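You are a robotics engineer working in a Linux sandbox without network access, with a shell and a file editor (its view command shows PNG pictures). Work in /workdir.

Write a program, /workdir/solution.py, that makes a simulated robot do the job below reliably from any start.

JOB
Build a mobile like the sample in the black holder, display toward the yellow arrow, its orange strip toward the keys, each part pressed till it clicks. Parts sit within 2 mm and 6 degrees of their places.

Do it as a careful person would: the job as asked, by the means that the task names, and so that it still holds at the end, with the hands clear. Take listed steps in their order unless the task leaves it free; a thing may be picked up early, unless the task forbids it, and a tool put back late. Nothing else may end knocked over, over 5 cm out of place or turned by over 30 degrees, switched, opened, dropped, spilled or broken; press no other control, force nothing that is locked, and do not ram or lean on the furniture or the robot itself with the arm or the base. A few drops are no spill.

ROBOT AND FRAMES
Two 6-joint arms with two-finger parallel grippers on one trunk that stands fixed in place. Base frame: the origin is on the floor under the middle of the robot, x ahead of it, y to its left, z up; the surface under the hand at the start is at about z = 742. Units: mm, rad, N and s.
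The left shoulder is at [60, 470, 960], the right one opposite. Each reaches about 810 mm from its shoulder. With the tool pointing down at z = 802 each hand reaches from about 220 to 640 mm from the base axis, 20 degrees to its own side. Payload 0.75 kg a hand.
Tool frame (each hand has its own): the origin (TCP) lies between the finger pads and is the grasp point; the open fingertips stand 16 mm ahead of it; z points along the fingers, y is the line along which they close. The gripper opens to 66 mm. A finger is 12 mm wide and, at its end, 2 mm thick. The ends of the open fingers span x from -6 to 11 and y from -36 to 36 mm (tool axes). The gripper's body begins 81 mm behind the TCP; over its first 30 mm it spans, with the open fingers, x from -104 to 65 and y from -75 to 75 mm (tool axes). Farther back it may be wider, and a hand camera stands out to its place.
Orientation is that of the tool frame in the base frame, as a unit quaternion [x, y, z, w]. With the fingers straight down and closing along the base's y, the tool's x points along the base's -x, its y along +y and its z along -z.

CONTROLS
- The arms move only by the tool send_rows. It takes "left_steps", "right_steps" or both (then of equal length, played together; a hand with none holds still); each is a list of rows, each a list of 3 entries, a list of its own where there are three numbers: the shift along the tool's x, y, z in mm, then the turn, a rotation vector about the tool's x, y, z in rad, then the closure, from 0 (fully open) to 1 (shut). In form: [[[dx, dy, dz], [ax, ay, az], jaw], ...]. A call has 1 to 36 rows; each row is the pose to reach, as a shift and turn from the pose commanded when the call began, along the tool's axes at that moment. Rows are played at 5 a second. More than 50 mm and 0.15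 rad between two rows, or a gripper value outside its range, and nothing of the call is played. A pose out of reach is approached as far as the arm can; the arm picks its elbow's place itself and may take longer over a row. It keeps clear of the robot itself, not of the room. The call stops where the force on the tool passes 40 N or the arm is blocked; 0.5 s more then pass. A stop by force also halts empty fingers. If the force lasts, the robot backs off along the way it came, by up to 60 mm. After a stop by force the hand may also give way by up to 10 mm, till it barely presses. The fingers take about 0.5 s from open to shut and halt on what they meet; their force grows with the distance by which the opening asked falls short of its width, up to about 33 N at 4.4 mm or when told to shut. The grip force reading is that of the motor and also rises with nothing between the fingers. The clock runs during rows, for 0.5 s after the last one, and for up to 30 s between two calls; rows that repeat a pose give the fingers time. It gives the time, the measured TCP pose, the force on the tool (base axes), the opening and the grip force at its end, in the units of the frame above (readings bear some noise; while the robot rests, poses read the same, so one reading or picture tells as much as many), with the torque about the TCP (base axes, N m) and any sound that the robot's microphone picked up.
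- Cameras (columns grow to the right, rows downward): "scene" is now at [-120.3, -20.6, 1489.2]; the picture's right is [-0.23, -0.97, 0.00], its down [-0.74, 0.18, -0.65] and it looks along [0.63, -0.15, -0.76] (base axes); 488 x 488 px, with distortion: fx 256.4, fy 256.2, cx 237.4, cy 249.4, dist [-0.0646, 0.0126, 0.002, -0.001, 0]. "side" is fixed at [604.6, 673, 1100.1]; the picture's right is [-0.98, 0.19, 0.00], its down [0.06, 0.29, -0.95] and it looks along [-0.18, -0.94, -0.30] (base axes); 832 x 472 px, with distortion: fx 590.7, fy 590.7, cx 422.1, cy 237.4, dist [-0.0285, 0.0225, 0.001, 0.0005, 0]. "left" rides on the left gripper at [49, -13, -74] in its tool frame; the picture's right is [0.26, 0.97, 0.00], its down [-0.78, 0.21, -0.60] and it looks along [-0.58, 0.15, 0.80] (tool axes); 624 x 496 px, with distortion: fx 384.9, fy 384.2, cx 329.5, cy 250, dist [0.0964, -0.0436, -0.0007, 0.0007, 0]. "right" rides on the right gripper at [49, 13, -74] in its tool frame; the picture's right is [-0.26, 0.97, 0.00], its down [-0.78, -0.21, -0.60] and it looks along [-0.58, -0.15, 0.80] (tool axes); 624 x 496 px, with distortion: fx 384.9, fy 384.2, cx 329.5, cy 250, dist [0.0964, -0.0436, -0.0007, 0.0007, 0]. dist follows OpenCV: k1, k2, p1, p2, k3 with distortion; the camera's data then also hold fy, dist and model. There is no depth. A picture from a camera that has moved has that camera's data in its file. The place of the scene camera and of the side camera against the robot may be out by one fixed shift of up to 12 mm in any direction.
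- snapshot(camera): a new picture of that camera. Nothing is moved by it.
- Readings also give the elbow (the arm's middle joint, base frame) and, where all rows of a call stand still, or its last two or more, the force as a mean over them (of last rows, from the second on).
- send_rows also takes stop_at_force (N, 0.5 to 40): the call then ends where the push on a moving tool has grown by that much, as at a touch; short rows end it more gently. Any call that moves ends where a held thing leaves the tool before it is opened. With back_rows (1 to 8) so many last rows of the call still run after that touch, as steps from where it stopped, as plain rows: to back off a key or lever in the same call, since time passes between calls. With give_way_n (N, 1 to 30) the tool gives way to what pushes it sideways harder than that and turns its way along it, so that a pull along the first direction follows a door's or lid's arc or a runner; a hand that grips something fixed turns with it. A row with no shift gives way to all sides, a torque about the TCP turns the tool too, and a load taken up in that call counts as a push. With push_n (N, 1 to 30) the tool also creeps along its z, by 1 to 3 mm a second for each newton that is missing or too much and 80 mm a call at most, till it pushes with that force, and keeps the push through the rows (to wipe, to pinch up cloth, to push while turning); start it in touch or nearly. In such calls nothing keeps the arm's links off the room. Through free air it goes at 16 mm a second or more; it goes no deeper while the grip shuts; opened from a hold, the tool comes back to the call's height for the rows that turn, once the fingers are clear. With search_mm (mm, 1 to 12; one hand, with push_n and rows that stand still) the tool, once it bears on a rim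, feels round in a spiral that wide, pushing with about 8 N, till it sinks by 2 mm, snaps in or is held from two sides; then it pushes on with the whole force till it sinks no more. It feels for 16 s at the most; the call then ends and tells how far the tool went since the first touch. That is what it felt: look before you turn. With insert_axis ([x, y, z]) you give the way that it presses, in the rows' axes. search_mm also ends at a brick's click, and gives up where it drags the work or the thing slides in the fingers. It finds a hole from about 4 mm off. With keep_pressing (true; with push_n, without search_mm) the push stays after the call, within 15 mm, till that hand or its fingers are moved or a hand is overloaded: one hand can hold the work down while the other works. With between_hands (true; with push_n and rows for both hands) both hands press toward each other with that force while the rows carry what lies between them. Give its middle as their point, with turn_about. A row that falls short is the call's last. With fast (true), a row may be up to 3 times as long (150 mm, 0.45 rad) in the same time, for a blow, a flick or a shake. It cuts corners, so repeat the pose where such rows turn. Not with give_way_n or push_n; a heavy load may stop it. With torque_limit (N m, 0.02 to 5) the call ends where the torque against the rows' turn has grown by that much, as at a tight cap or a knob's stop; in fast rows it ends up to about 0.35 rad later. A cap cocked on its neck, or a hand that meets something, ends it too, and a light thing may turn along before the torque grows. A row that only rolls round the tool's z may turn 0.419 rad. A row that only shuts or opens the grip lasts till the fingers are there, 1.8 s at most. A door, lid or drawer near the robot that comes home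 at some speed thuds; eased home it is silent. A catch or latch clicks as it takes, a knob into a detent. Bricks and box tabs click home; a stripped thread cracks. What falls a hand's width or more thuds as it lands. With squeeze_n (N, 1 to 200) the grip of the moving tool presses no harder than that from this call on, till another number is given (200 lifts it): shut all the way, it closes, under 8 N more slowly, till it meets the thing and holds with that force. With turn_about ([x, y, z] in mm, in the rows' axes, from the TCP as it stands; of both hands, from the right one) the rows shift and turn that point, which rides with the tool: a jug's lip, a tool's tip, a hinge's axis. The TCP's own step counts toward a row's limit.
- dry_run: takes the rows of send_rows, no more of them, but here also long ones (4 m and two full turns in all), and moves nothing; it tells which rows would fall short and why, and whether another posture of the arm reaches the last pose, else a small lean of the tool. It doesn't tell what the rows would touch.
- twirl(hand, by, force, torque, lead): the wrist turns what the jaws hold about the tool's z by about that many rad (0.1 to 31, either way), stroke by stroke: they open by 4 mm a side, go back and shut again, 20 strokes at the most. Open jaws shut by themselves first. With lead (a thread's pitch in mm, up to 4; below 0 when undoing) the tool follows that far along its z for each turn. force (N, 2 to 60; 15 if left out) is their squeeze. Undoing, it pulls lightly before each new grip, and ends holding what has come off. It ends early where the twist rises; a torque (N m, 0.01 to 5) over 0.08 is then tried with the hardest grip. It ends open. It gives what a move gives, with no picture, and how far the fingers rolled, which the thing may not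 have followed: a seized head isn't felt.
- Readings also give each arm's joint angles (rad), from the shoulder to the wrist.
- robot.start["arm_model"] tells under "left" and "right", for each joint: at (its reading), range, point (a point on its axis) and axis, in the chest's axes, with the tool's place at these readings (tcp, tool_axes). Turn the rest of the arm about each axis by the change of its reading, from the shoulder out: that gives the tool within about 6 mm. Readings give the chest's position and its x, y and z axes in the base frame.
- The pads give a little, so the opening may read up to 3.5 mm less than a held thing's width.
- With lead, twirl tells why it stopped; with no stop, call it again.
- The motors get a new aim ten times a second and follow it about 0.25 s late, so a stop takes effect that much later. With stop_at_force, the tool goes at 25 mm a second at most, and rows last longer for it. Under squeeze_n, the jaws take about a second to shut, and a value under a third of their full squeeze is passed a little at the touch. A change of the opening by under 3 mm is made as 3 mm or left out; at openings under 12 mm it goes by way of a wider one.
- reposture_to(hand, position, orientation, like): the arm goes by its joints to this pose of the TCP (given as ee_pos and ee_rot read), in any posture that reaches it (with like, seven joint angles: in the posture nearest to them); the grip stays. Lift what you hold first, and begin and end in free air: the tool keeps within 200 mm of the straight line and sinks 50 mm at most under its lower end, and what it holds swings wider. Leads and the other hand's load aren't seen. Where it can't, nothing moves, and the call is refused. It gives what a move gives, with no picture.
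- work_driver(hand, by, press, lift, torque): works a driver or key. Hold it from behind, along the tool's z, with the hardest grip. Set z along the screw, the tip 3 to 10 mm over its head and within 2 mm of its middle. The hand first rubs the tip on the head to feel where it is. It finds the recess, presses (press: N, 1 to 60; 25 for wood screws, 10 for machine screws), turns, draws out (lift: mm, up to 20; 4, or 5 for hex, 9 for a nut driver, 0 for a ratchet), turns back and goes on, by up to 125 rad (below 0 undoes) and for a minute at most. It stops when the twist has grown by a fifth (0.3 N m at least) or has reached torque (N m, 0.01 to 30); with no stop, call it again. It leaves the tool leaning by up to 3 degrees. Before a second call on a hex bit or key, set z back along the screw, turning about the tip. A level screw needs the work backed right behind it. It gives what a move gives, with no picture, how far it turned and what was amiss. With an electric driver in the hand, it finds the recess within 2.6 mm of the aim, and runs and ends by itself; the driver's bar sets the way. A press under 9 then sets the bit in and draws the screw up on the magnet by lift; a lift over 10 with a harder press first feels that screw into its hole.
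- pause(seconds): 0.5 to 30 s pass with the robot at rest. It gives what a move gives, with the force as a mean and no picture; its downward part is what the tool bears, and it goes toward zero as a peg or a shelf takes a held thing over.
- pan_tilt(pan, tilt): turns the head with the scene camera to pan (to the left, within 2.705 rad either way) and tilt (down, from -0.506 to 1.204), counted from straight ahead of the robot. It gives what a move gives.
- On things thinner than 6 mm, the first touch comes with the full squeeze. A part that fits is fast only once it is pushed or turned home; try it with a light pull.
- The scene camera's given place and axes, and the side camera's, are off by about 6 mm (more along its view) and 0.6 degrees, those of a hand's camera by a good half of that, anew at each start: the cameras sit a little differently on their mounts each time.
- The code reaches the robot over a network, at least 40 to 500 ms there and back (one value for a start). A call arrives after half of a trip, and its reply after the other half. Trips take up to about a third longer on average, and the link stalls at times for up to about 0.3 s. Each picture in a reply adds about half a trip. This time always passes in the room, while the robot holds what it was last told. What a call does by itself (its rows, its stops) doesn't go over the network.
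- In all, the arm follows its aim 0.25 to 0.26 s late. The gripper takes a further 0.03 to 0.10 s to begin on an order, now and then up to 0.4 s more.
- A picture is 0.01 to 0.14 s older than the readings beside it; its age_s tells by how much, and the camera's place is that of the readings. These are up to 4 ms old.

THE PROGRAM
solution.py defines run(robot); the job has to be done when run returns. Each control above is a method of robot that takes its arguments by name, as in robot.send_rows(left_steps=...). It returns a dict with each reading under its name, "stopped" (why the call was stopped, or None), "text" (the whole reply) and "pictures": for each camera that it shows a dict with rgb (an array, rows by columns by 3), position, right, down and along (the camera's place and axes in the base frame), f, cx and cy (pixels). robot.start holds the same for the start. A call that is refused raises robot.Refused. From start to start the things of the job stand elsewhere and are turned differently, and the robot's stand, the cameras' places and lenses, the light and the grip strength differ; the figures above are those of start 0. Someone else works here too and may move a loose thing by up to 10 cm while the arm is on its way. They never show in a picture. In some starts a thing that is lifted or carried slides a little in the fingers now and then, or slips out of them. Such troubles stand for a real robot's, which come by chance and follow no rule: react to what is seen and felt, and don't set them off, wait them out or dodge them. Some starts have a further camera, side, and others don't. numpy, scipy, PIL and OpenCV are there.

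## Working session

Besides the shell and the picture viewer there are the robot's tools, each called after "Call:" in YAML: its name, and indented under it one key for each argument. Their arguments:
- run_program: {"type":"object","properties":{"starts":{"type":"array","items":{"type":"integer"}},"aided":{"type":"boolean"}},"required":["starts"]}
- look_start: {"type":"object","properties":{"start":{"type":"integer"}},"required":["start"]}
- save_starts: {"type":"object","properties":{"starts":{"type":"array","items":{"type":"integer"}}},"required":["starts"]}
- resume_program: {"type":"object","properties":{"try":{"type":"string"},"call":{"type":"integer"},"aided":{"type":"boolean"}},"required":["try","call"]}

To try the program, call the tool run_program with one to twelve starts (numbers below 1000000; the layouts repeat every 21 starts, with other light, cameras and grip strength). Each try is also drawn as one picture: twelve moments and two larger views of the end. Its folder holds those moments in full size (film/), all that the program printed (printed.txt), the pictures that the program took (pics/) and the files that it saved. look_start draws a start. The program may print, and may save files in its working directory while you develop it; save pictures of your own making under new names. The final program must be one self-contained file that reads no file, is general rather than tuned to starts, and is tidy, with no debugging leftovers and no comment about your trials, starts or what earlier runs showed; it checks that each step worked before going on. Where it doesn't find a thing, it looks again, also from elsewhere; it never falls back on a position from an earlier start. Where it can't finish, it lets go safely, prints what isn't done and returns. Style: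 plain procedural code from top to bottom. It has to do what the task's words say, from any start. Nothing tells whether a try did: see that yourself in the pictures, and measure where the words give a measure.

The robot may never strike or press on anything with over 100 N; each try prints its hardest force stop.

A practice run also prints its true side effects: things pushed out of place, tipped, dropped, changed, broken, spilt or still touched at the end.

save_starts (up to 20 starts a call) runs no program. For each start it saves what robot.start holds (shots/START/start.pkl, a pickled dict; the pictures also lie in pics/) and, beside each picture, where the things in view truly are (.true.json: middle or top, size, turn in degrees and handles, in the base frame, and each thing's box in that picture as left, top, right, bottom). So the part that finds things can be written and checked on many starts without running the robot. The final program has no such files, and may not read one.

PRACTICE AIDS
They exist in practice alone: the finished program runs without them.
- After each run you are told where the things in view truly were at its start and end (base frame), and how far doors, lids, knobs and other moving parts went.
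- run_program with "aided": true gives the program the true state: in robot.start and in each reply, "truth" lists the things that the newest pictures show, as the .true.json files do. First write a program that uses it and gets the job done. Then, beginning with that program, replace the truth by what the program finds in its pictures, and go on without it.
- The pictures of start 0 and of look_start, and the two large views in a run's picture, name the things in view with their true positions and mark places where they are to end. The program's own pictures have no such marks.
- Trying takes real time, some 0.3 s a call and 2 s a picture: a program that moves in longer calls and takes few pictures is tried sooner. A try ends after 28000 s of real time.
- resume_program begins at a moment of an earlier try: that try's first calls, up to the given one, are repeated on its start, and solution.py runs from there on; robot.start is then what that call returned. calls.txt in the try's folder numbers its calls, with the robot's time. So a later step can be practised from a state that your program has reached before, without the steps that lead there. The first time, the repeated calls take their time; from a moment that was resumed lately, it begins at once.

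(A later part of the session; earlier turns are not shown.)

Call:
run_program:
  starts: [621,622,623,624,625,626,627,628,629,630,631,632]
  aided: false

```text
start 621: the program ran to its end; ended at 1821 s after 1001 calls; force stops 0; side effects: none; picture: runs/045_start621/film.png
truly, at the start (base frame, mm): keypad phone body middle [389.0, 84.0, 749.0], turned -89.0 degrees; small display middle [585.0, 104.0, 755.0], turned -90.0 degrees; call keycap middle [339.0, -216.0, 745.0], turned 124.0 degrees; end keycap middle [341.0, 8.0, 745.0], turned 24.0 degrees; one keycap middle [442.0, -428.0, 745.0], turned 162.0 degrees; two keycap middle [499.0, -102.0, 745.0], turned 92.0 degrees; three keycap middle [602.0, -47.0, 745.0], turned 137.0 degrees; four keycap middle [441.0, -387.0, 745.0], turned -162.0 degrees; five keycap middle [511.0, -170.0, 745.0], turned 28.0 degrees; six keycap middle [446.0, -146.0, 745.0], turned -144.0 degrees; seven keycap middle [450.0, -293.0, 745.0], turned 127.0 degrees; eight keycap middle [418.0, -113.0, 745.0], turned -164.0 degrees; nine keycap middle [611.0, -164.0, 745.0], turned -168.0 degrees; star keycap middle [562.0, -164.0, 745.0], turned -6.0 degrees; zero keycap middle [339.0, -252.0, 745.0], turned 60.0 degrees; hash keycap middle [340.0, -82.0, 745.0], turned 28.0 degrees
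truly, at the end (base frame, mm): keypad phone body middle [480.0, -30.0, 763.0], turned -90.0 degrees; small display middle [514.0, -30.0, 765.0], turned -91.0 degrees; call keycap middle [480.0, -14.0, 767.0], turned -90.0 degrees; end keycap middle [480.0, -47.0, 767.0], turned -91.0 degrees; one keycap middle [467.0, -14.0, 767.0], turned -90.0 degrees; two keycap middle [467.0, -30.0, 767.0], turned -91.0 degrees; three keycap middle [467.0, -47.0, 767.0], turned -91.0 degrees; four keycap middle [454.0, -14.0, 767.0], turned -90.0 degrees; five keycap middle [454.0, -30.0, 767.0], turned -90.0 degrees; six keycap middle [454.0, -47.0, 767.0], turned -90.0 degrees; seven keycap middle [441.0, -14.0, 767.0], turned -91.0 degrees; eight keycap middle [441.0, -30.0, 767.0], turned -90.0 degrees; nine keycap middle [441.0, -47.0, 767.0], turned -90.0 degrees; star keycap middle [428.0, -14.0, 767.0], turned -91.0 degrees; zero keycap middle [428.0, -30.0, 767.0], turned -90.0 degrees; hash keycap middle [428.0, -47.0, 767.0], turned -89.0 degrees

start 622: the program ran to its end; ended at 1635 s after 950 calls; force stops 0; side effects: none; picture: runs/045_start622/film.png
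truly, at the start (base frame, mm): keypad phone body middle [311.0, -111.0, 749.0], turned -1.0 degrees; small display middle [554.0, 55.0, 755.0], turned -111.0 degrees; call keycap middle [344.0, -317.0, 745.0], turned -60.0 degrees; end keycap middle [595.0, -161.0, 745.0], turned -53.0 degrees; one keycap middle [385.0, -451.0, 745.0], turned -25.0 degrees; two keycap middle [553.0, -107.0, 745.0], turned -174.0 degrees; three keycap middle [548.0, -279.0, 745.0], turned -74.0 degrees; four keycap middle [547.0, -144.0, 745.0], turned -30.0 degrees; five keycap middle [300.0, -7.0, 745.0], turned -100.0 degrees; six keycap middle [349.0, -403.0, 745.0], turned -56.0 degrees; seven keycap middle [390.0, -227.0, 745.0], turned -151.0 degrees; eight keycap middle [496.0, 25.0, 745.0], turned -1.0 degrees; nine keycap middle [396.0, 66.0, 745.0], turned -116.0 degrees; star keycap middle [474.0, -234.0, 745.0], turned 127.0 degrees; zero keycap middle [415.0, -173.0, 745.0], turned -147.0 degrees; red front cover middle [328.0, 159.0, 745.0], turned -105.0 degrees
truly, at the end (base frame, mm): keypad phone body middle [430.0, -80.0, 763.0], turned -90.0 degrees; small display middle [464.0, -80.0, 765.0], turned -90.0 degrees; call keycap middle [430.0, -64.0, 767.0], turned -90.0 degrees; end keycap middle [430.0, -97.0, 767.0], turned -90.0 degrees; one keycap middle [417.0, -64.0, 767.0], turned -90.0 degrees; two keycap middle [417.0, -80.0, 767.0], turned -90.0 degrees; three keycap middle [417.0, -97.0, 767.0], turned -90.0 degrees; four keycap middle [404.0, -64.0, 767.0], turned -89.0 degrees; five keycap middle [404.0, -80.0, 767.0], turned -89.0 degrees; six keycap middle [404.0, -97.0, 767.0], turned -91.0 degrees; seven keycap middle [391.0, -64.0, 767.0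], turned -90.0 degrees; eight keycap middle [391.0, -80.0, 767.0], turned -91.0 degrees; nine keycap middle [391.0, -97.0, 767.0], turned -90.0 degrees; star keycap middle [378.0, -64.0, 767.0], turned -90.0 degrees; zero keycap middle [378.0, -80.0, 767.0], turned -90.0 degrees; red front cover middle [430.0, -80.0, 766.0], turned -90.0 degrees
body: the body slipped out of the fingers

start 623: the program ran to its end; ended at 1666 s after 927 calls; force stops 0; side effects: none; picture: runs/045_start623/film.png
truly, at the start (base frame, mm): keypad phone body middle [278.0, 330.0, 749.0], turned 60.0 degrees; small display middle [370.0, 241.0, 755.0], turned -19.0 degrees; call keycap middle [526.0, 42.0, 745.0], turned 88.0 degrees; end keycap middle [494.0, -159.0, 745.0], turned -36.0 degrees; one keycap middle [573.0, -199.0, 745.0], turned -145.0 degrees; two keycap middle [389.0, -79.0, 745.0], turned -20.0 degrees; three keycap middle [409.0, 190.0, 745.0], turned 85.0 degrees; four keycap middle [573.0, -41.0, 745.0], turned 0.0 degrees; five keycap middle [425.0, -44.0, 745.0], turned -114.0 degrees; six keycap middle [493.0, 129.0, 745.0], turned -78.0 degrees; nine keycap middle [455.0, -133.0, 745.0], turned 175.0 degrees; star keycap middle [329.0, -72.0, 745.0], turned -22.0 degrees; hash keycap middle [541.0, -133.0, 745.0], turned 69.0 degrees; red front cover middle [281.0, 189.0, 745.0], turned 43.0 degrees; display rest middle [370.0, 241.0, 747.0], turned -19.0 degrees
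truly, at the end (base frame, mm): keypad phone body middle [396.0, 71.0, 763.0], turned -45.0 degrees; small display middle [420.0, 95.0, 765.0], turned -45.0 degrees; call keycap middle [384.0, 82.0, 767.0], turned -45.0 degrees; end keycap middle [408.0, 59.0, 767.0], turned -46.0 degrees; one keycap middle [375.0, 73.0, 767.0], turned -45.0 degrees; two keycap middle [387.0, 61.0, 767.0], turned -45.0 degrees; three keycap middle [399.0, 50.0, 767.0], turned -45.0 degrees; four keycap middle [366.0, 64.0, 767.0], turned -45.0 degrees; five keycap middle [378.0, 52.0, 767.0], turned -44.0 degrees; six keycap middle [389.0, 40.0, 767.0], turned -45.0 degrees; seven keycap middle [357.0, 55.0, 767.0], turned -45.0 degrees; eight keycap middle [368.0, 43.0, 767.0], turned -46.0 degrees; nine keycap middle [380.0, 31.0, 767.0], turned -46.0 degrees; star keycap middle [347.0, 46.0, 767.0], turned -46.0 degrees; zero keycap middle [359.0, 34.0, 767.0], turned -45.0 degrees; hash keycap middle [371.0, 22.0, 767.0], turned -46.0 degrees

start 624: the program ran to its end; ended at 2411 s after 1066 calls; force stops 0; side effects: none; picture: runs/045_start624/film.png
truly, at the start (base frame, mm): keypad phone body middle [313.0, 36.0, 749.0], turned -42.0 degrees; small display middle [353.0, 153.0, 755.0], turned -34.0 degrees; call keycap middle [608.0, -177.0, 745.0], turned -8.0 degrees; end keycap middle [479.0, 149.0, 745.0], turned 149.0 degrees; one keycap middle [530.0, -82.0, 745.0], turned 92.0 degrees; two keycap middle [315.0, -45.0, 745.0], turned -149.0 degrees; three keycap middle [543.0, -121.0, 745.0], turned -45.0 degrees; four keycap middle [564.0, 27.0, 745.0], turned 95.0 degrees; five keycap middle [406.0, -139.0, 745.0], turned -81.0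 degrees; six keycap middle [610.0, -123.0, 745.0], turned -87.0 degrees; seven keycap middle [657.0, -185.0, 745.0], turned 160.0 degrees; eight keycap middle [215.0, 78.0, 745.0], turned 133.0 degrees; nine keycap middle [439.0, 186.0, 745.0], turned 94.0 degrees; star keycap middle [576.0, -235.0, 745.0], turned 92.0 degrees; zero keycap middle [260.0, 101.0, 745.0], turned 122.0 degrees; hash keycap middle [580.0, 71.0, 745.0], turned -23.0 degrees
truly, at the end (base frame, mm): keypad phone body middle [431.0, 35.0, 763.0], turned -45.0 degrees; small display middle [455.0, 59.0, 765.0], turned -45.0 degrees; call keycap middle [420.0, 47.0, 767.0], turned -45.0 degrees; end keycap middle [443.0, 23.0, 767.0], turned -45.0 degrees; one keycap middle [410.0, 38.0, 767.0], turned -44.0 degrees; two keycap middle [422.0, 26.0, 767.0], turned -45.0 degrees; three keycap middle [434.0, 14.0, 767.0], turned -45.0 degrees; four keycap middle [401.0, 28.0, 767.0], turned -45.0 degrees; five keycap middle [413.0, 17.0, 767.0], turned -45.0 degrees; six keycap middle [425.0, 5.0, 767.0], turned -44.0 degrees; seven keycap middle [392.0, 19.0, 767.0], turned -44.0 degrees; eight keycap middle [404.0, 8.0, 767.0], turned -45.0 degrees; nine keycap middle [416.0, -4.0, 767.0], turned -43.0 degrees; star keycap middle [383.0, 10.0, 767.0], turned -45.0 degrees; zero keycap middle [395.0, -2.0, 767.0], turned -45.0 degrees; hash keycap middle [406.0, -13.0, 767.0], turned -44.0 degrees
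body: the body slipped out of the fingers
4: the fingers missed the 4
2: the 2 slipped out of the fingers

start 625: the program ran to its end; ended at 2031 s after 966 calls; force stops 0; side effects: none; picture: runs/045_start625/film.png
truly, at the start (base frame, mm): keypad phone body middle [313.0, -37.0, 749.0], turned -141.0 degrees; small display middle [419.0, 263.0, 755.0], turned -42.0 degrees; call keycap middle [542.0, -105.0, 745.0], turned 81.0 degrees; end keycap middle [265.0, 63.0, 745.0], turned 19.0 degrees; one keycap middle [547.0, -211.0, 745.0], turned 171.0 degrees; two keycap middle [429.0, -1.0, 745.0], turned 144.0 degrees; three keycap middle [522.0, -75.0, 745.0], turned 139.0 degrees; four keycap middle [392.0, -93.0, 745.0], turned -102.0 degrees; five keycap middle [463.0, -24.0, 745.0], turned -34.0 degrees; six keycap middle [559.0, -138.0, 745.0], turned -94.0 degrees; seven keycap middle [456.0, 24.0, 745.0], turned -44.0 degrees; eight keycap middle [358.0, 159.0, 745.0], turned -67.0 degrees; nine keycap middle [466.0, -130.0, 745.0], turned 148.0 degrees; star keycap middle [596.0, -3.0, 745.0], turned 60.0 degrees; zero keycap middle [510.0, 46.0, 745.0], turned -26.0 degrees; hash keycap middle [304.0, 128.0, 745.0], turned 93.0 degrees
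truly, at the end (base frame, mm): keypad phone body middle [396.0, 71.0, 763.0], turned -45.0 degrees; small display middle [420.0, 95.0, 765.0], turned -45.0 degrees; call keycap middle [384.0, 83.0, 767.0], turned -46.0 degrees; end keycap middle [408.0, 59.0, 767.0], turned -45.0 degrees; one keycap middle [375.0, 74.0, 767.0], turned -45.0 degrees; two keycap middle [387.0, 62.0, 767.0], turned -45.0 degrees; three keycap middle [398.0, 50.0, 767.0], turned -45.0 degrees; four keycap middle [366.0, 65.0, 767.0], turned -44.0 degrees; five keycap middle [377.0, 53.0, 767.0], turned -46.0 degrees; six keycap middle [389.0, 41.0, 767.0], turned -45.0 degrees; seven keycap middle [357.0, 55.0, 767.0], turned -45.0 degrees; eight keycap middle [368.0, 44.0, 767.0], turned -45.0 degrees; nine keycap middle [380.0, 32.0, 767.0], turned -45.0 degrees; star keycap middle [347.0, 46.0, 767.0], turned -46.0 degrees; zero keycap middle [359.0, 34.0, 767.0], turned -45.0 degrees; hash keycap middle [371.0, 23.0, 767.0], turned -45.0 degrees

start 626: the program ran to its end; ended at 1414 s after 874 calls; force stops 0; side effects: none; picture: runs/045_start626/film.png
truly, at the start (base frame, mm): keypad phone body middle [344.0, 88.0, 749.0], turned 104.0 degrees; small display middle [500.0, 103.0, 755.0], turned -54.0 degrees; call keycap middle [398.0, -178.0, 745.0], turned 128.0 degrees; end keycap middle [455.0, -318.0, 745.0], turned 122.0 degrees; one keycap middle [371.0, -237.0, 745.0], turned 32.0 degrees; two keycap middle [248.0, 46.0, 745.0], turned -40.0 degrees; three keycap middle [382.0, -114.0, 745.0], turned -84.0 degrees; four keycap middle [259.0, -156.0, 745.0], turned -82.0 degrees; five keycap middle [205.0, -57.0, 745.0], turned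 135.0 degrees; six keycap middle [249.0, -2.0, 745.0], turned 148.0 degrees; seven keycap middle [350.0, -272.0, 745.0], turned 57.0 degrees; eight keycap middle [292.0, -124.0, 745.0], turned -121.0 degrees; nine keycap middle [450.0, -259.0, 745.0], turned -14.0 degrees; star keycap middle [524.0, -145.0, 745.0], turned 23.0 degrees; zero keycap middle [225.0, -284.0, 745.0], turned 54.0 degrees; hash keycap middle [446.0, 33.0, 745.0], turned -164.0 degrees
truly, at the end (base frame, mm): keypad phone body middle [380.0, -30.0, 763.0], turned -90.0 degrees; small display middle [414.0, -30.0, 765.0], turned -90.0 degrees; call keycap middle [380.0, -14.0, 767.0], turned -91.0 degrees; end keycap middle [380.0, -47.0, 767.0], turned -91.0 degrees; one keycap middle [367.0, -14.0, 767.0], turned -90.0 degrees; two keycap middle [367.0, -30.0, 767.0], turned -89.0 degrees; three keycap middle [367.0, -47.0, 767.0], turned -90.0 degrees; four keycap middle [354.0, -14.0, 767.0], turned -90.0 degrees; five keycap middle [354.0, -30.0, 767.0], turned -90.0 degrees; six keycap middle [354.0, -47.0, 767.0], turned -89.0 degrees; seven keycap middle [341.0, -14.0, 767.0], turned -90.0 degrees; eight keycap middle [341.0, -30.0, 767.0], turned -90.0 degrees; nine keycap middle [341.0, -47.0, 767.0], turned -90.0 degrees; star keycap middle [328.0, -14.0, 767.0], turned -90.0 degrees; zero keycap middle [328.0, -30.0, 767.0], turned -90.0 degrees; hash keycap middle [328.0, -47.0, 767.0], turned -91.0 degrees

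start 627: the program ran to its end; ended at 2133 s after 1025 calls; force stops 0; side effects: none; picture: runs/045_start627/film.png
truly, at the start (base frame, mm): keypad phone body middle [305.0, 28.0, 749.0], turned -45.0 degrees; small display middle [387.0, 182.0, 755.0], turned -78.0 degrees; call keycap middle [428.0, -185.0, 745.0], turned 58.0 degrees; end keycap middle [524.0, -316.0, 745.0], turned -87.0 degrees; one keycap middle [541.0, -283.0, 745.0], turned 173.0 degrees; two keycap middle [469.0, 109.0, 745.0], turned -153.0 degrees; three keycap middle [480.0, -156.0, 745.0], turned -178.0 degrees; four keycap middle [566.0, -53.0, 745.0], turned 177.0 degrees; five keycap middle [520.0, -127.0, 745.0], turned 1.0 degrees; six keycap middle [611.0, -74.0, 745.0], turned 67.0 degrees; seven keycap middle [542.0, -152.0, 745.0], turned -52.0 degrees; eight keycap middle [619.0, -212.0, 745.0], turned 167.0 degrees; nine keycap middle [643.0, -154.0, 745.0], turned 127.0 degrees; star keycap middle [615.0, -385.0, 745.0], turned -71.0 degrees; zero keycap middle [506.0, -68.0, 745.0], turned -114.0 degrees; hash keycap middle [710.0, -198.0, 745.0], turned -106.0 degrees
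truly, at the end (base frame, mm): keypad phone body middle [466.0, 0.0, 763.0], turned -45.0 degrees; small display middle [491.0, 24.0, 765.0], turned -45.0 degrees; call keycap middle [455.0, 11.0, 767.0], turned -45.0 degrees; end keycap middle [478.0, -12.0, 767.0], turned -44.0 degrees; one keycap middle [446.0, 2.0, 767.0], turned -45.0 degrees; two keycap middle [457.0, -9.0, 767.0], turned -46.0 degrees; three keycap middle [469.0, -21.0, 767.0], turned -45.0 degrees; four keycap middle [436.0, -7.0, 767.0], turned -45.0 degrees; five keycap middle [448.0, -19.0, 767.0], turned -45.0 degrees; six keycap middle [460.0, -30.0, 767.0], turned -45.0 degrees; seven keycap middle [427.0, -16.0, 767.0], turned -45.0 degrees; eight keycap middle [439.0, -28.0, 767.0], turned -45.0 degrees; nine keycap middle [451.0, -40.0, 767.0], turned -45.0 degrees; star keycap middle [418.0, -25.0, 767.0], turned -45.0 degrees; zero keycap middle [430.0, -37.0, 767.0], turned -45.0 degrees; hash keycap middle [441.0, -49.0, 767.0], turned -45.0 degrees

start 628: the program ran to its end; ended at 2078 s after 961 calls; force stops 0; side effects: none; picture: runs/045_start628/film.png
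truly, at the start (base frame, mm): keypad phone body middle [419.0, 94.0, 749.0], turned -80.0 degrees; small display middle [576.0, 134.0, 755.0], turned -77.0 degrees; call keycap middle [631.0, -240.0, 745.0], turned 159.0 degrees; end keycap middle [522.0, -240.0, 745.0], turned -112.0 degrees; one keycap middle [494.0, -146.0, 745.0], turned 175.0 degrees; two keycap middle [364.0, -16.0, 745.0], turned -166.0 degrees; three keycap middle [518.0, -415.0, 745.0], turned -121.0 degrees; four keycap middle [388.0, -132.0, 745.0], turned 179.0 degrees; five keycap middle [422.0, -343.0, 745.0], turned -170.0 degrees; six keycap middle [411.0, -264.0, 745.0], turned -146.0 degrees; seven keycap middle [377.0, -387.0, 745.0], turned -155.0 degrees; eight keycap middle [524.0, -159.0, 745.0], turned 104.0 degrees; nine keycap middle [325.0, 24.0, 745.0], turned 178.0 degrees; star keycap middle [444.0, -160.0, 745.0], turned -10.0 degrees; zero keycap middle [401.0, -210.0, 745.0], turned 138.0 degrees; hash keycap middle [357.0, -235.0, 745.0], turned 178.0 degrees
truly, at the end (base frame, mm): keypad phone body middle [480.0, -30.0, 763.0], turned -90.0 degrees; small display middle [514.0, -30.0, 765.0], turned -90.0 degrees; call keycap middle [480.0, -14.0, 767.0], turned -90.0 degrees; end keycap middle [480.0, -47.0, 767.0], turned -90.0 degrees; one keycap middle [467.0, -14.0, 767.0], turned -90.0 degrees; two keycap middle [467.0, -30.0, 767.0], turned -90.0 degrees; three keycap middle [467.0, -47.0, 767.0], turned -90.0 degrees; four keycap middle [454.0, -14.0, 767.0], turned -90.0 degrees; five keycap middle [454.0, -30.0, 767.0], turned -90.0 degrees; six keycap middle [454.0, -47.0, 767.0], turned -90.0 degrees; seven keycap middle [441.0, -14.0, 767.0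], turned -89.0 degrees; eight keycap middle [441.0, -30.0, 767.0], turned -92.0 degrees; nine keycap middle [441.0, -47.0, 767.0], turned -91.0 degrees; star keycap middle [428.0, -14.0, 767.0], turned -90.0 degrees; zero keycap middle [428.0, -30.0, 767.0], turned -90.0 degrees; hash keycap middle [428.0, -47.0, 767.0], turned -92.0 degrees

start 629: the program ran to its end; ended at 1624 s after 943 calls; force stops 0; side effects: none; picture: runs/045_start629/film.png
truly, at the start (base frame, mm): keypad phone body middle [433.0, 77.0, 749.0], turned -118.0 degrees; small display middle [559.0, 146.0, 755.0], turned -76.0 degrees; call keycap middle [325.0, -138.0, 745.0], turned 36.0 degrees; end keycap middle [319.0, 64.0, 745.0], turned 168.0 degrees; one keycap middle [540.0, -117.0, 745.0], turned -48.0 degrees; two keycap middle [485.0, -366.0, 745.0], turned -43.0 degrees; three keycap middle [522.0, -386.0, 745.0], turned -65.0 degrees; four keycap middle [398.0, -347.0, 745.0], turned 120.0 degrees; five keycap middle [354.0, -273.0, 745.0], turned 97.0 degrees; six keycap middle [326.0, 9.0, 745.0], turned 103.0 degrees; seven keycap middle [339.0, -80.0, 745.0], turned 164.0 degrees; eight keycap middle [383.0, -214.0, 745.0], turned -143.0 degrees; nine keycap middle [328.0, -311.0, 745.0], turned 58.0 degrees; star keycap middle [384.0, -103.0, 745.0], turned 131.0 degrees; zero keycap middle [569.0, -229.0, 745.0], turned 21.0 degrees; hash keycap middle [478.0, -256.0, 745.0], turned 165.0 degrees
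truly, at the end (base frame, mm): keypad phone body middle [480.0, -30.0, 763.0], turned -90.0 degrees; small display middle [514.0, -30.0, 765.0], turned -90.0 degrees; call keycap middle [480.0, -13.0, 767.0], turned -90.0 degrees; end keycap middle [480.0, -47.0, 767.0], turned -90.0 degrees; one keycap middle [467.0, -13.0, 767.0], turned -90.0 degrees; two keycap middle [467.0, -30.0, 767.0], turned -90.0 degrees; three keycap middle [467.0, -47.0, 767.0], turned -89.0 degrees; four keycap middle [454.0, -13.0, 767.0], turned -90.0 degrees; five keycap middle [454.0, -30.0, 767.0], turned -90.0 degrees; six keycap middle [454.0, -47.0, 767.0], turned -91.0 degrees; seven keycap middle [441.0, -13.0, 767.0], turned -90.0 degrees; eight keycap middle [441.0, -30.0, 767.0], turned -89.0 degrees; nine keycap middle [441.0, -47.0, 767.0], turned -91.0 degrees; star keycap middle [428.0, -13.0, 767.0], turned -90.0 degrees; zero keycap middle [428.0, -30.0, 767.0], turned -90.0 degrees; hash keycap middle [428.0, -46.0, 767.0], turned -91.0 degrees

start 630: the program ran to its end; ended at 1975 s after 1058 calls; force stops 0; side effects: none; picture: runs/045_start630/film.png
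truly, at the start (base frame, mm): keypad phone body middle [438.0, 146.0, 749.0], turned -51.0 degrees; small display middle [618.0, 91.0, 755.0], turned -74.0 degrees; call keycap middle [353.0, 1.0, 745.0], turned 52.0 degrees; end keycap middle [517.0, -417.0, 745.0], turned 163.0 degrees; one keycap middle [426.0, -372.0, 745.0], turned -48.0 degrees; two keycap middle [627.0, -231.0, 745.0], turned -168.0 degrees; three keycap middle [344.0, -256.0, 745.0], turned 147.0 degrees; four keycap middle [569.0, -333.0, 745.0], turned 0.0 degrees; five keycap middle [332.0, -296.0, 745.0], turned -147.0 degrees; six keycap middle [602.0, -158.0, 745.0], turned 93.0 degrees; seven keycap middle [482.0, -167.0, 745.0], turned -166.0 degrees; eight keycap middle [314.0, 50.0, 745.0], turned -2.0 degrees; nine keycap middle [420.0, -198.0, 745.0], turned 152.0 degrees; star keycap middle [570.0, -156.0, 745.0], turned 108.0 degrees; zero keycap middle [539.0, 98.0, 745.0], turned 138.0 degrees; red front cover middle [369.0, -109.0, 745.0], turned -113.0 degrees
truly, at the end (base frame, mm): keypad phone body middle [480.0, -30.0, 763.0], turned -90.0 degrees; small display middle [514.0, -30.0, 765.0], turned -91.0 degrees; call keycap middle [480.0, -14.0, 767.0], turned -90.0 degrees; end keycap middle [480.0, -47.0, 767.0], turned -90.0 degrees; one keycap middle [467.0, -14.0, 767.0], turned -90.0 degrees; two keycap middle [467.0, -30.0, 767.0], turned -90.0 degrees; three keycap middle [467.0, -47.0, 767.0], turned -90.0 degrees; four keycap middle [454.0, -14.0, 767.0], turned -89.0 degrees; five keycap middle [454.0, -30.0, 767.0], turned -90.0 degrees; six keycap middle [454.0, -47.0, 767.0], turned -90.0 degrees; seven keycap middle [441.0, -14.0, 767.0],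 turned -91.0 degrees; eight keycap middle [441.0, -30.0, 767.0], turned -90.0 degrees; nine keycap middle [441.0, -47.0, 767.0], turned -90.0 degrees; star keycap middle [428.0, -14.0, 767.0], turned -91.0 degrees; zero keycap middle [428.0, -30.0, 767.0], turned -91.0 degrees; hash keycap middle [428.0, -47.0, 767.0], turned -90.0 degrees

start 631: the program ran to its end; ended at 1615 s after 932 calls; force stops 0; side effects: none; picture: runs/045_start631/film.png
truly, at the start (base frame, mm): keypad phone body middle [259.0, 42.0, 749.0], turned -46.0 degrees; small display middle [378.0, 123.0, 755.0], turned -49.0 degrees; call keycap middle [524.0, 82.0, 745.0], turned 21.0 degrees; end keycap middle [508.0, -164.0, 745.0], turned -119.0 degrees; one keycap middle [463.0, -103.0, 745.0], turned 51.0 degrees; two keycap middle [424.0, 176.0, 745.0], turned -74.0 degrees; three keycap middle [314.0, -71.0, 745.0], turned -105.0 degrees; four keycap middle [475.0, -198.0, 745.0], turned -163.0 degrees; five keycap middle [514.0, -239.0, 745.0], turned 59.0 degrees; six keycap middle [525.0, -15.0, 745.0], turned -125.0 degrees; seven keycap middle [510.0, -87.0, 745.0], turned -30.0 degrees; eight keycap middle [404.0, -102.0, 745.0], turned -97.0 degrees; nine keycap middle [357.0, 216.0, 745.0], turned -105.0 degrees; star keycap middle [364.0, -38.0, 745.0], turned 171.0 degrees; zero keycap middle [585.0, 46.0, 745.0], turned -102.0 degrees; hash keycap middle [469.0, 194.0, 745.0], turned 122.0 degrees
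truly, at the end (base frame, mm): keypad phone body middle [431.0, 35.0, 763.0], turned -45.0 degrees; small display middle [456.0, 59.0, 765.0], turned -46.0 degrees; call keycap middle [420.0, 47.0, 767.0], turned -45.0 degrees; end keycap middle [443.0, 24.0, 767.0], turned -46.0 degrees; one keycap middle [411.0, 38.0, 767.0], turned -45.0 degrees; two keycap middle [422.0, 26.0, 767.0], turned -45.0 degrees; three keycap middle [434.0, 14.0, 767.0], turned -46.0 degrees; four keycap middle [401.0, 29.0, 767.0], turned -45.0 degrees; five keycap middle [413.0, 17.0, 767.0], turned -46.0 degrees; six keycap middle [425.0, 5.0, 767.0], turned -45.0 degrees; seven keycap middle [392.0, 20.0, 767.0], turned -45.0 degrees; eight keycap middle [404.0, 8.0, 767.0], turned -45.0 degrees; nine keycap middle [415.0, -4.0, 767.0], turned -45.0 degrees; star keycap middle [383.0, 10.0, 767.0], turned -41.0 degrees; zero keycap middle [395.0, -1.0, 767.0], turned -46.0 degrees; hash keycap middle [406.0, -13.0, 767.0], turned -44.0 degrees

start 632: the program ran to its end; ended at 1701 s after 929 calls; force stops 0; side effects: none; picture: runs/045_start632/film.png
truly, at the start (base frame, mm): keypad phone body middle [396.0, 87.0, 749.0], turned 107.0 degrees; small display middle [552.0, 79.0, 755.0], turned -72.0 degrees; call keycap middle [468.0, -235.0, 745.0], turned -73.0 degrees; end keycap middle [571.0, -256.0, 745.0], turned 4.0 degrees; one keycap middle [350.0, -59.0, 745.0], turned -15.0 degrees; two keycap middle [633.0, -151.0, 745.0], turned -79.0 degrees; three keycap middle [415.0, -285.0, 745.0], turned 102.0 degrees; four keycap middle [427.0, -188.0, 745.0], turned -31.0 degrees; five keycap middle [423.0, -396.0, 745.0], turned 180.0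 degrees; six keycap middle [512.0, -289.0, 745.0], turned -154.0 degrees; seven keycap middle [479.0, -183.0, 745.0], turned 85.0 degrees; eight keycap middle [605.0, 44.0, 745.0], turned -59.0 degrees; nine keycap middle [391.0, -194.0, 745.0], turned 111.0 degrees; star keycap middle [334.0, -382.0, 745.0], turned -177.0 degrees; zero keycap middle [462.0, -113.0, 745.0], turned 45.0 degrees; hash keycap middle [304.0, -9.0, 745.0], turned -135.0 degrees
truly, at the end (base frame, mm): keypad phone body middle [480.0, -30.0, 763.0], turned -90.0 degrees; small display middle [514.0, -30.0, 765.0], turned -90.0 degrees; call keycap middle [480.0, -14.0, 767.0], turned -89.0 degrees; end keycap middle [480.0, -47.0, 767.0], turned -90.0 degrees; one keycap middle [467.0, -14.0, 767.0], turned -89.0 degrees; two keycap middle [467.0, -30.0, 767.0], turned -90.0 degrees; three keycap middle [467.0, -47.0, 767.0], turned -90.0 degrees; four keycap middle [454.0, -14.0, 767.0], turned -90.0 degrees; five keycap middle [454.0, -30.0, 767.0], turned -91.0 degrees; six keycap middle [454.0, -47.0, 767.0], turned -90.0 degrees; seven keycap middle [441.0, -14.0, 767.0], turned -90.0 degrees; eight keycap middle [441.0, -30.0, 767.0], turned -89.0 degrees; nine keycap middle [441.0, -47.0, 767.0], turned -90.0 degrees; star keycap middle [428.0, -14.0, 767.0], turned -90.0 degrees; zero keycap middle [428.0, -30.0, 767.0], turned -89.0 degrees; hash keycap middle [428.0, -47.0, 767.0], turned -93.0 degrees
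```

```bash
cd /workdir && cat t76.py && python t76.py 045 && for d in runs/045_start*; do echo "== $d"; cat $d/printed.txt | head -20; done; ls runs/045_start622 runs/045_start622/film
```

```text
# last hand pictures of runs, cropped round the red cover
import sys,glob,cv2,numpy as np,os
ims=[]
for d in sorted(glob.glob(f'runs/{sys.argv[1]}_*')):
    f=max((f for f in glob.glob(d+'/pics/*.png') if f.endswith(('left.png','right.png'))),key=lambda f:int(os.path.basename(f).split('_')[0]))
    im=cv2.imread(f); x=im.astype(float)+5; m=((x[...,2]>1.4*x[...,1])&(x[...,0]>0.9*x[...,1])).astype(np.uint8)
    m=cv2.morphologyEx(m,cv2.MORPH_CLOSE,np.ones((25,25))); n,l,st,c=cv2.connectedComponentsWithStats(m)
    k=min(range(1,n),key=lambda i:np.hypot(*(c[i]-(330,170)))-np.sqrt(st[i,4]))
    im=cv2.resize(cv2.getRectSubPix(im,(250,250),tuple(c[k])),(450,450),interpolation=cv2.INTER_CUBIC); im=(255*(im/255)**0.8).astype(np.uint8)
    cv2.putText(im,d[5:]+' '+os.path.basename(f),(5,18),0,0.55,(0,255,255),2); ims.append(im)
ims+=[0*ims[0]]*(-len(ims)%4)
cv2.imwrite('tmp/a.png',np.vstack([np.hstack(ims[i:i+4]) for i in range(0,len(ims),4)]))
== runs/045_start621
== runs/045_start622
body: the body slipped out of the fingers
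== runs/045_start623
== runs/045_start624
body: the body slipped out of the fingers
4: the fingers missed the 4
2: the 2 slipped out of the fingers
== runs/045_start625
== runs/045_start626
== runs/045_start627
== runs/045_start628
== runs/045_start629
== runs/045_start630
== runs/045_start631
== runs/045_start632
runs/045_start622:
calls.txt
film
film.png
pics
printed.txt
solution.py

runs/045_start622/film:
00_0s.png
01_50s.png
02_112s.png
03_163s.png
04_262s.png
05_373s.png
06_578s.png
07_792s.png
08_976s.png
09_1139s.png
10_1404s.png
11_1635s.png
```

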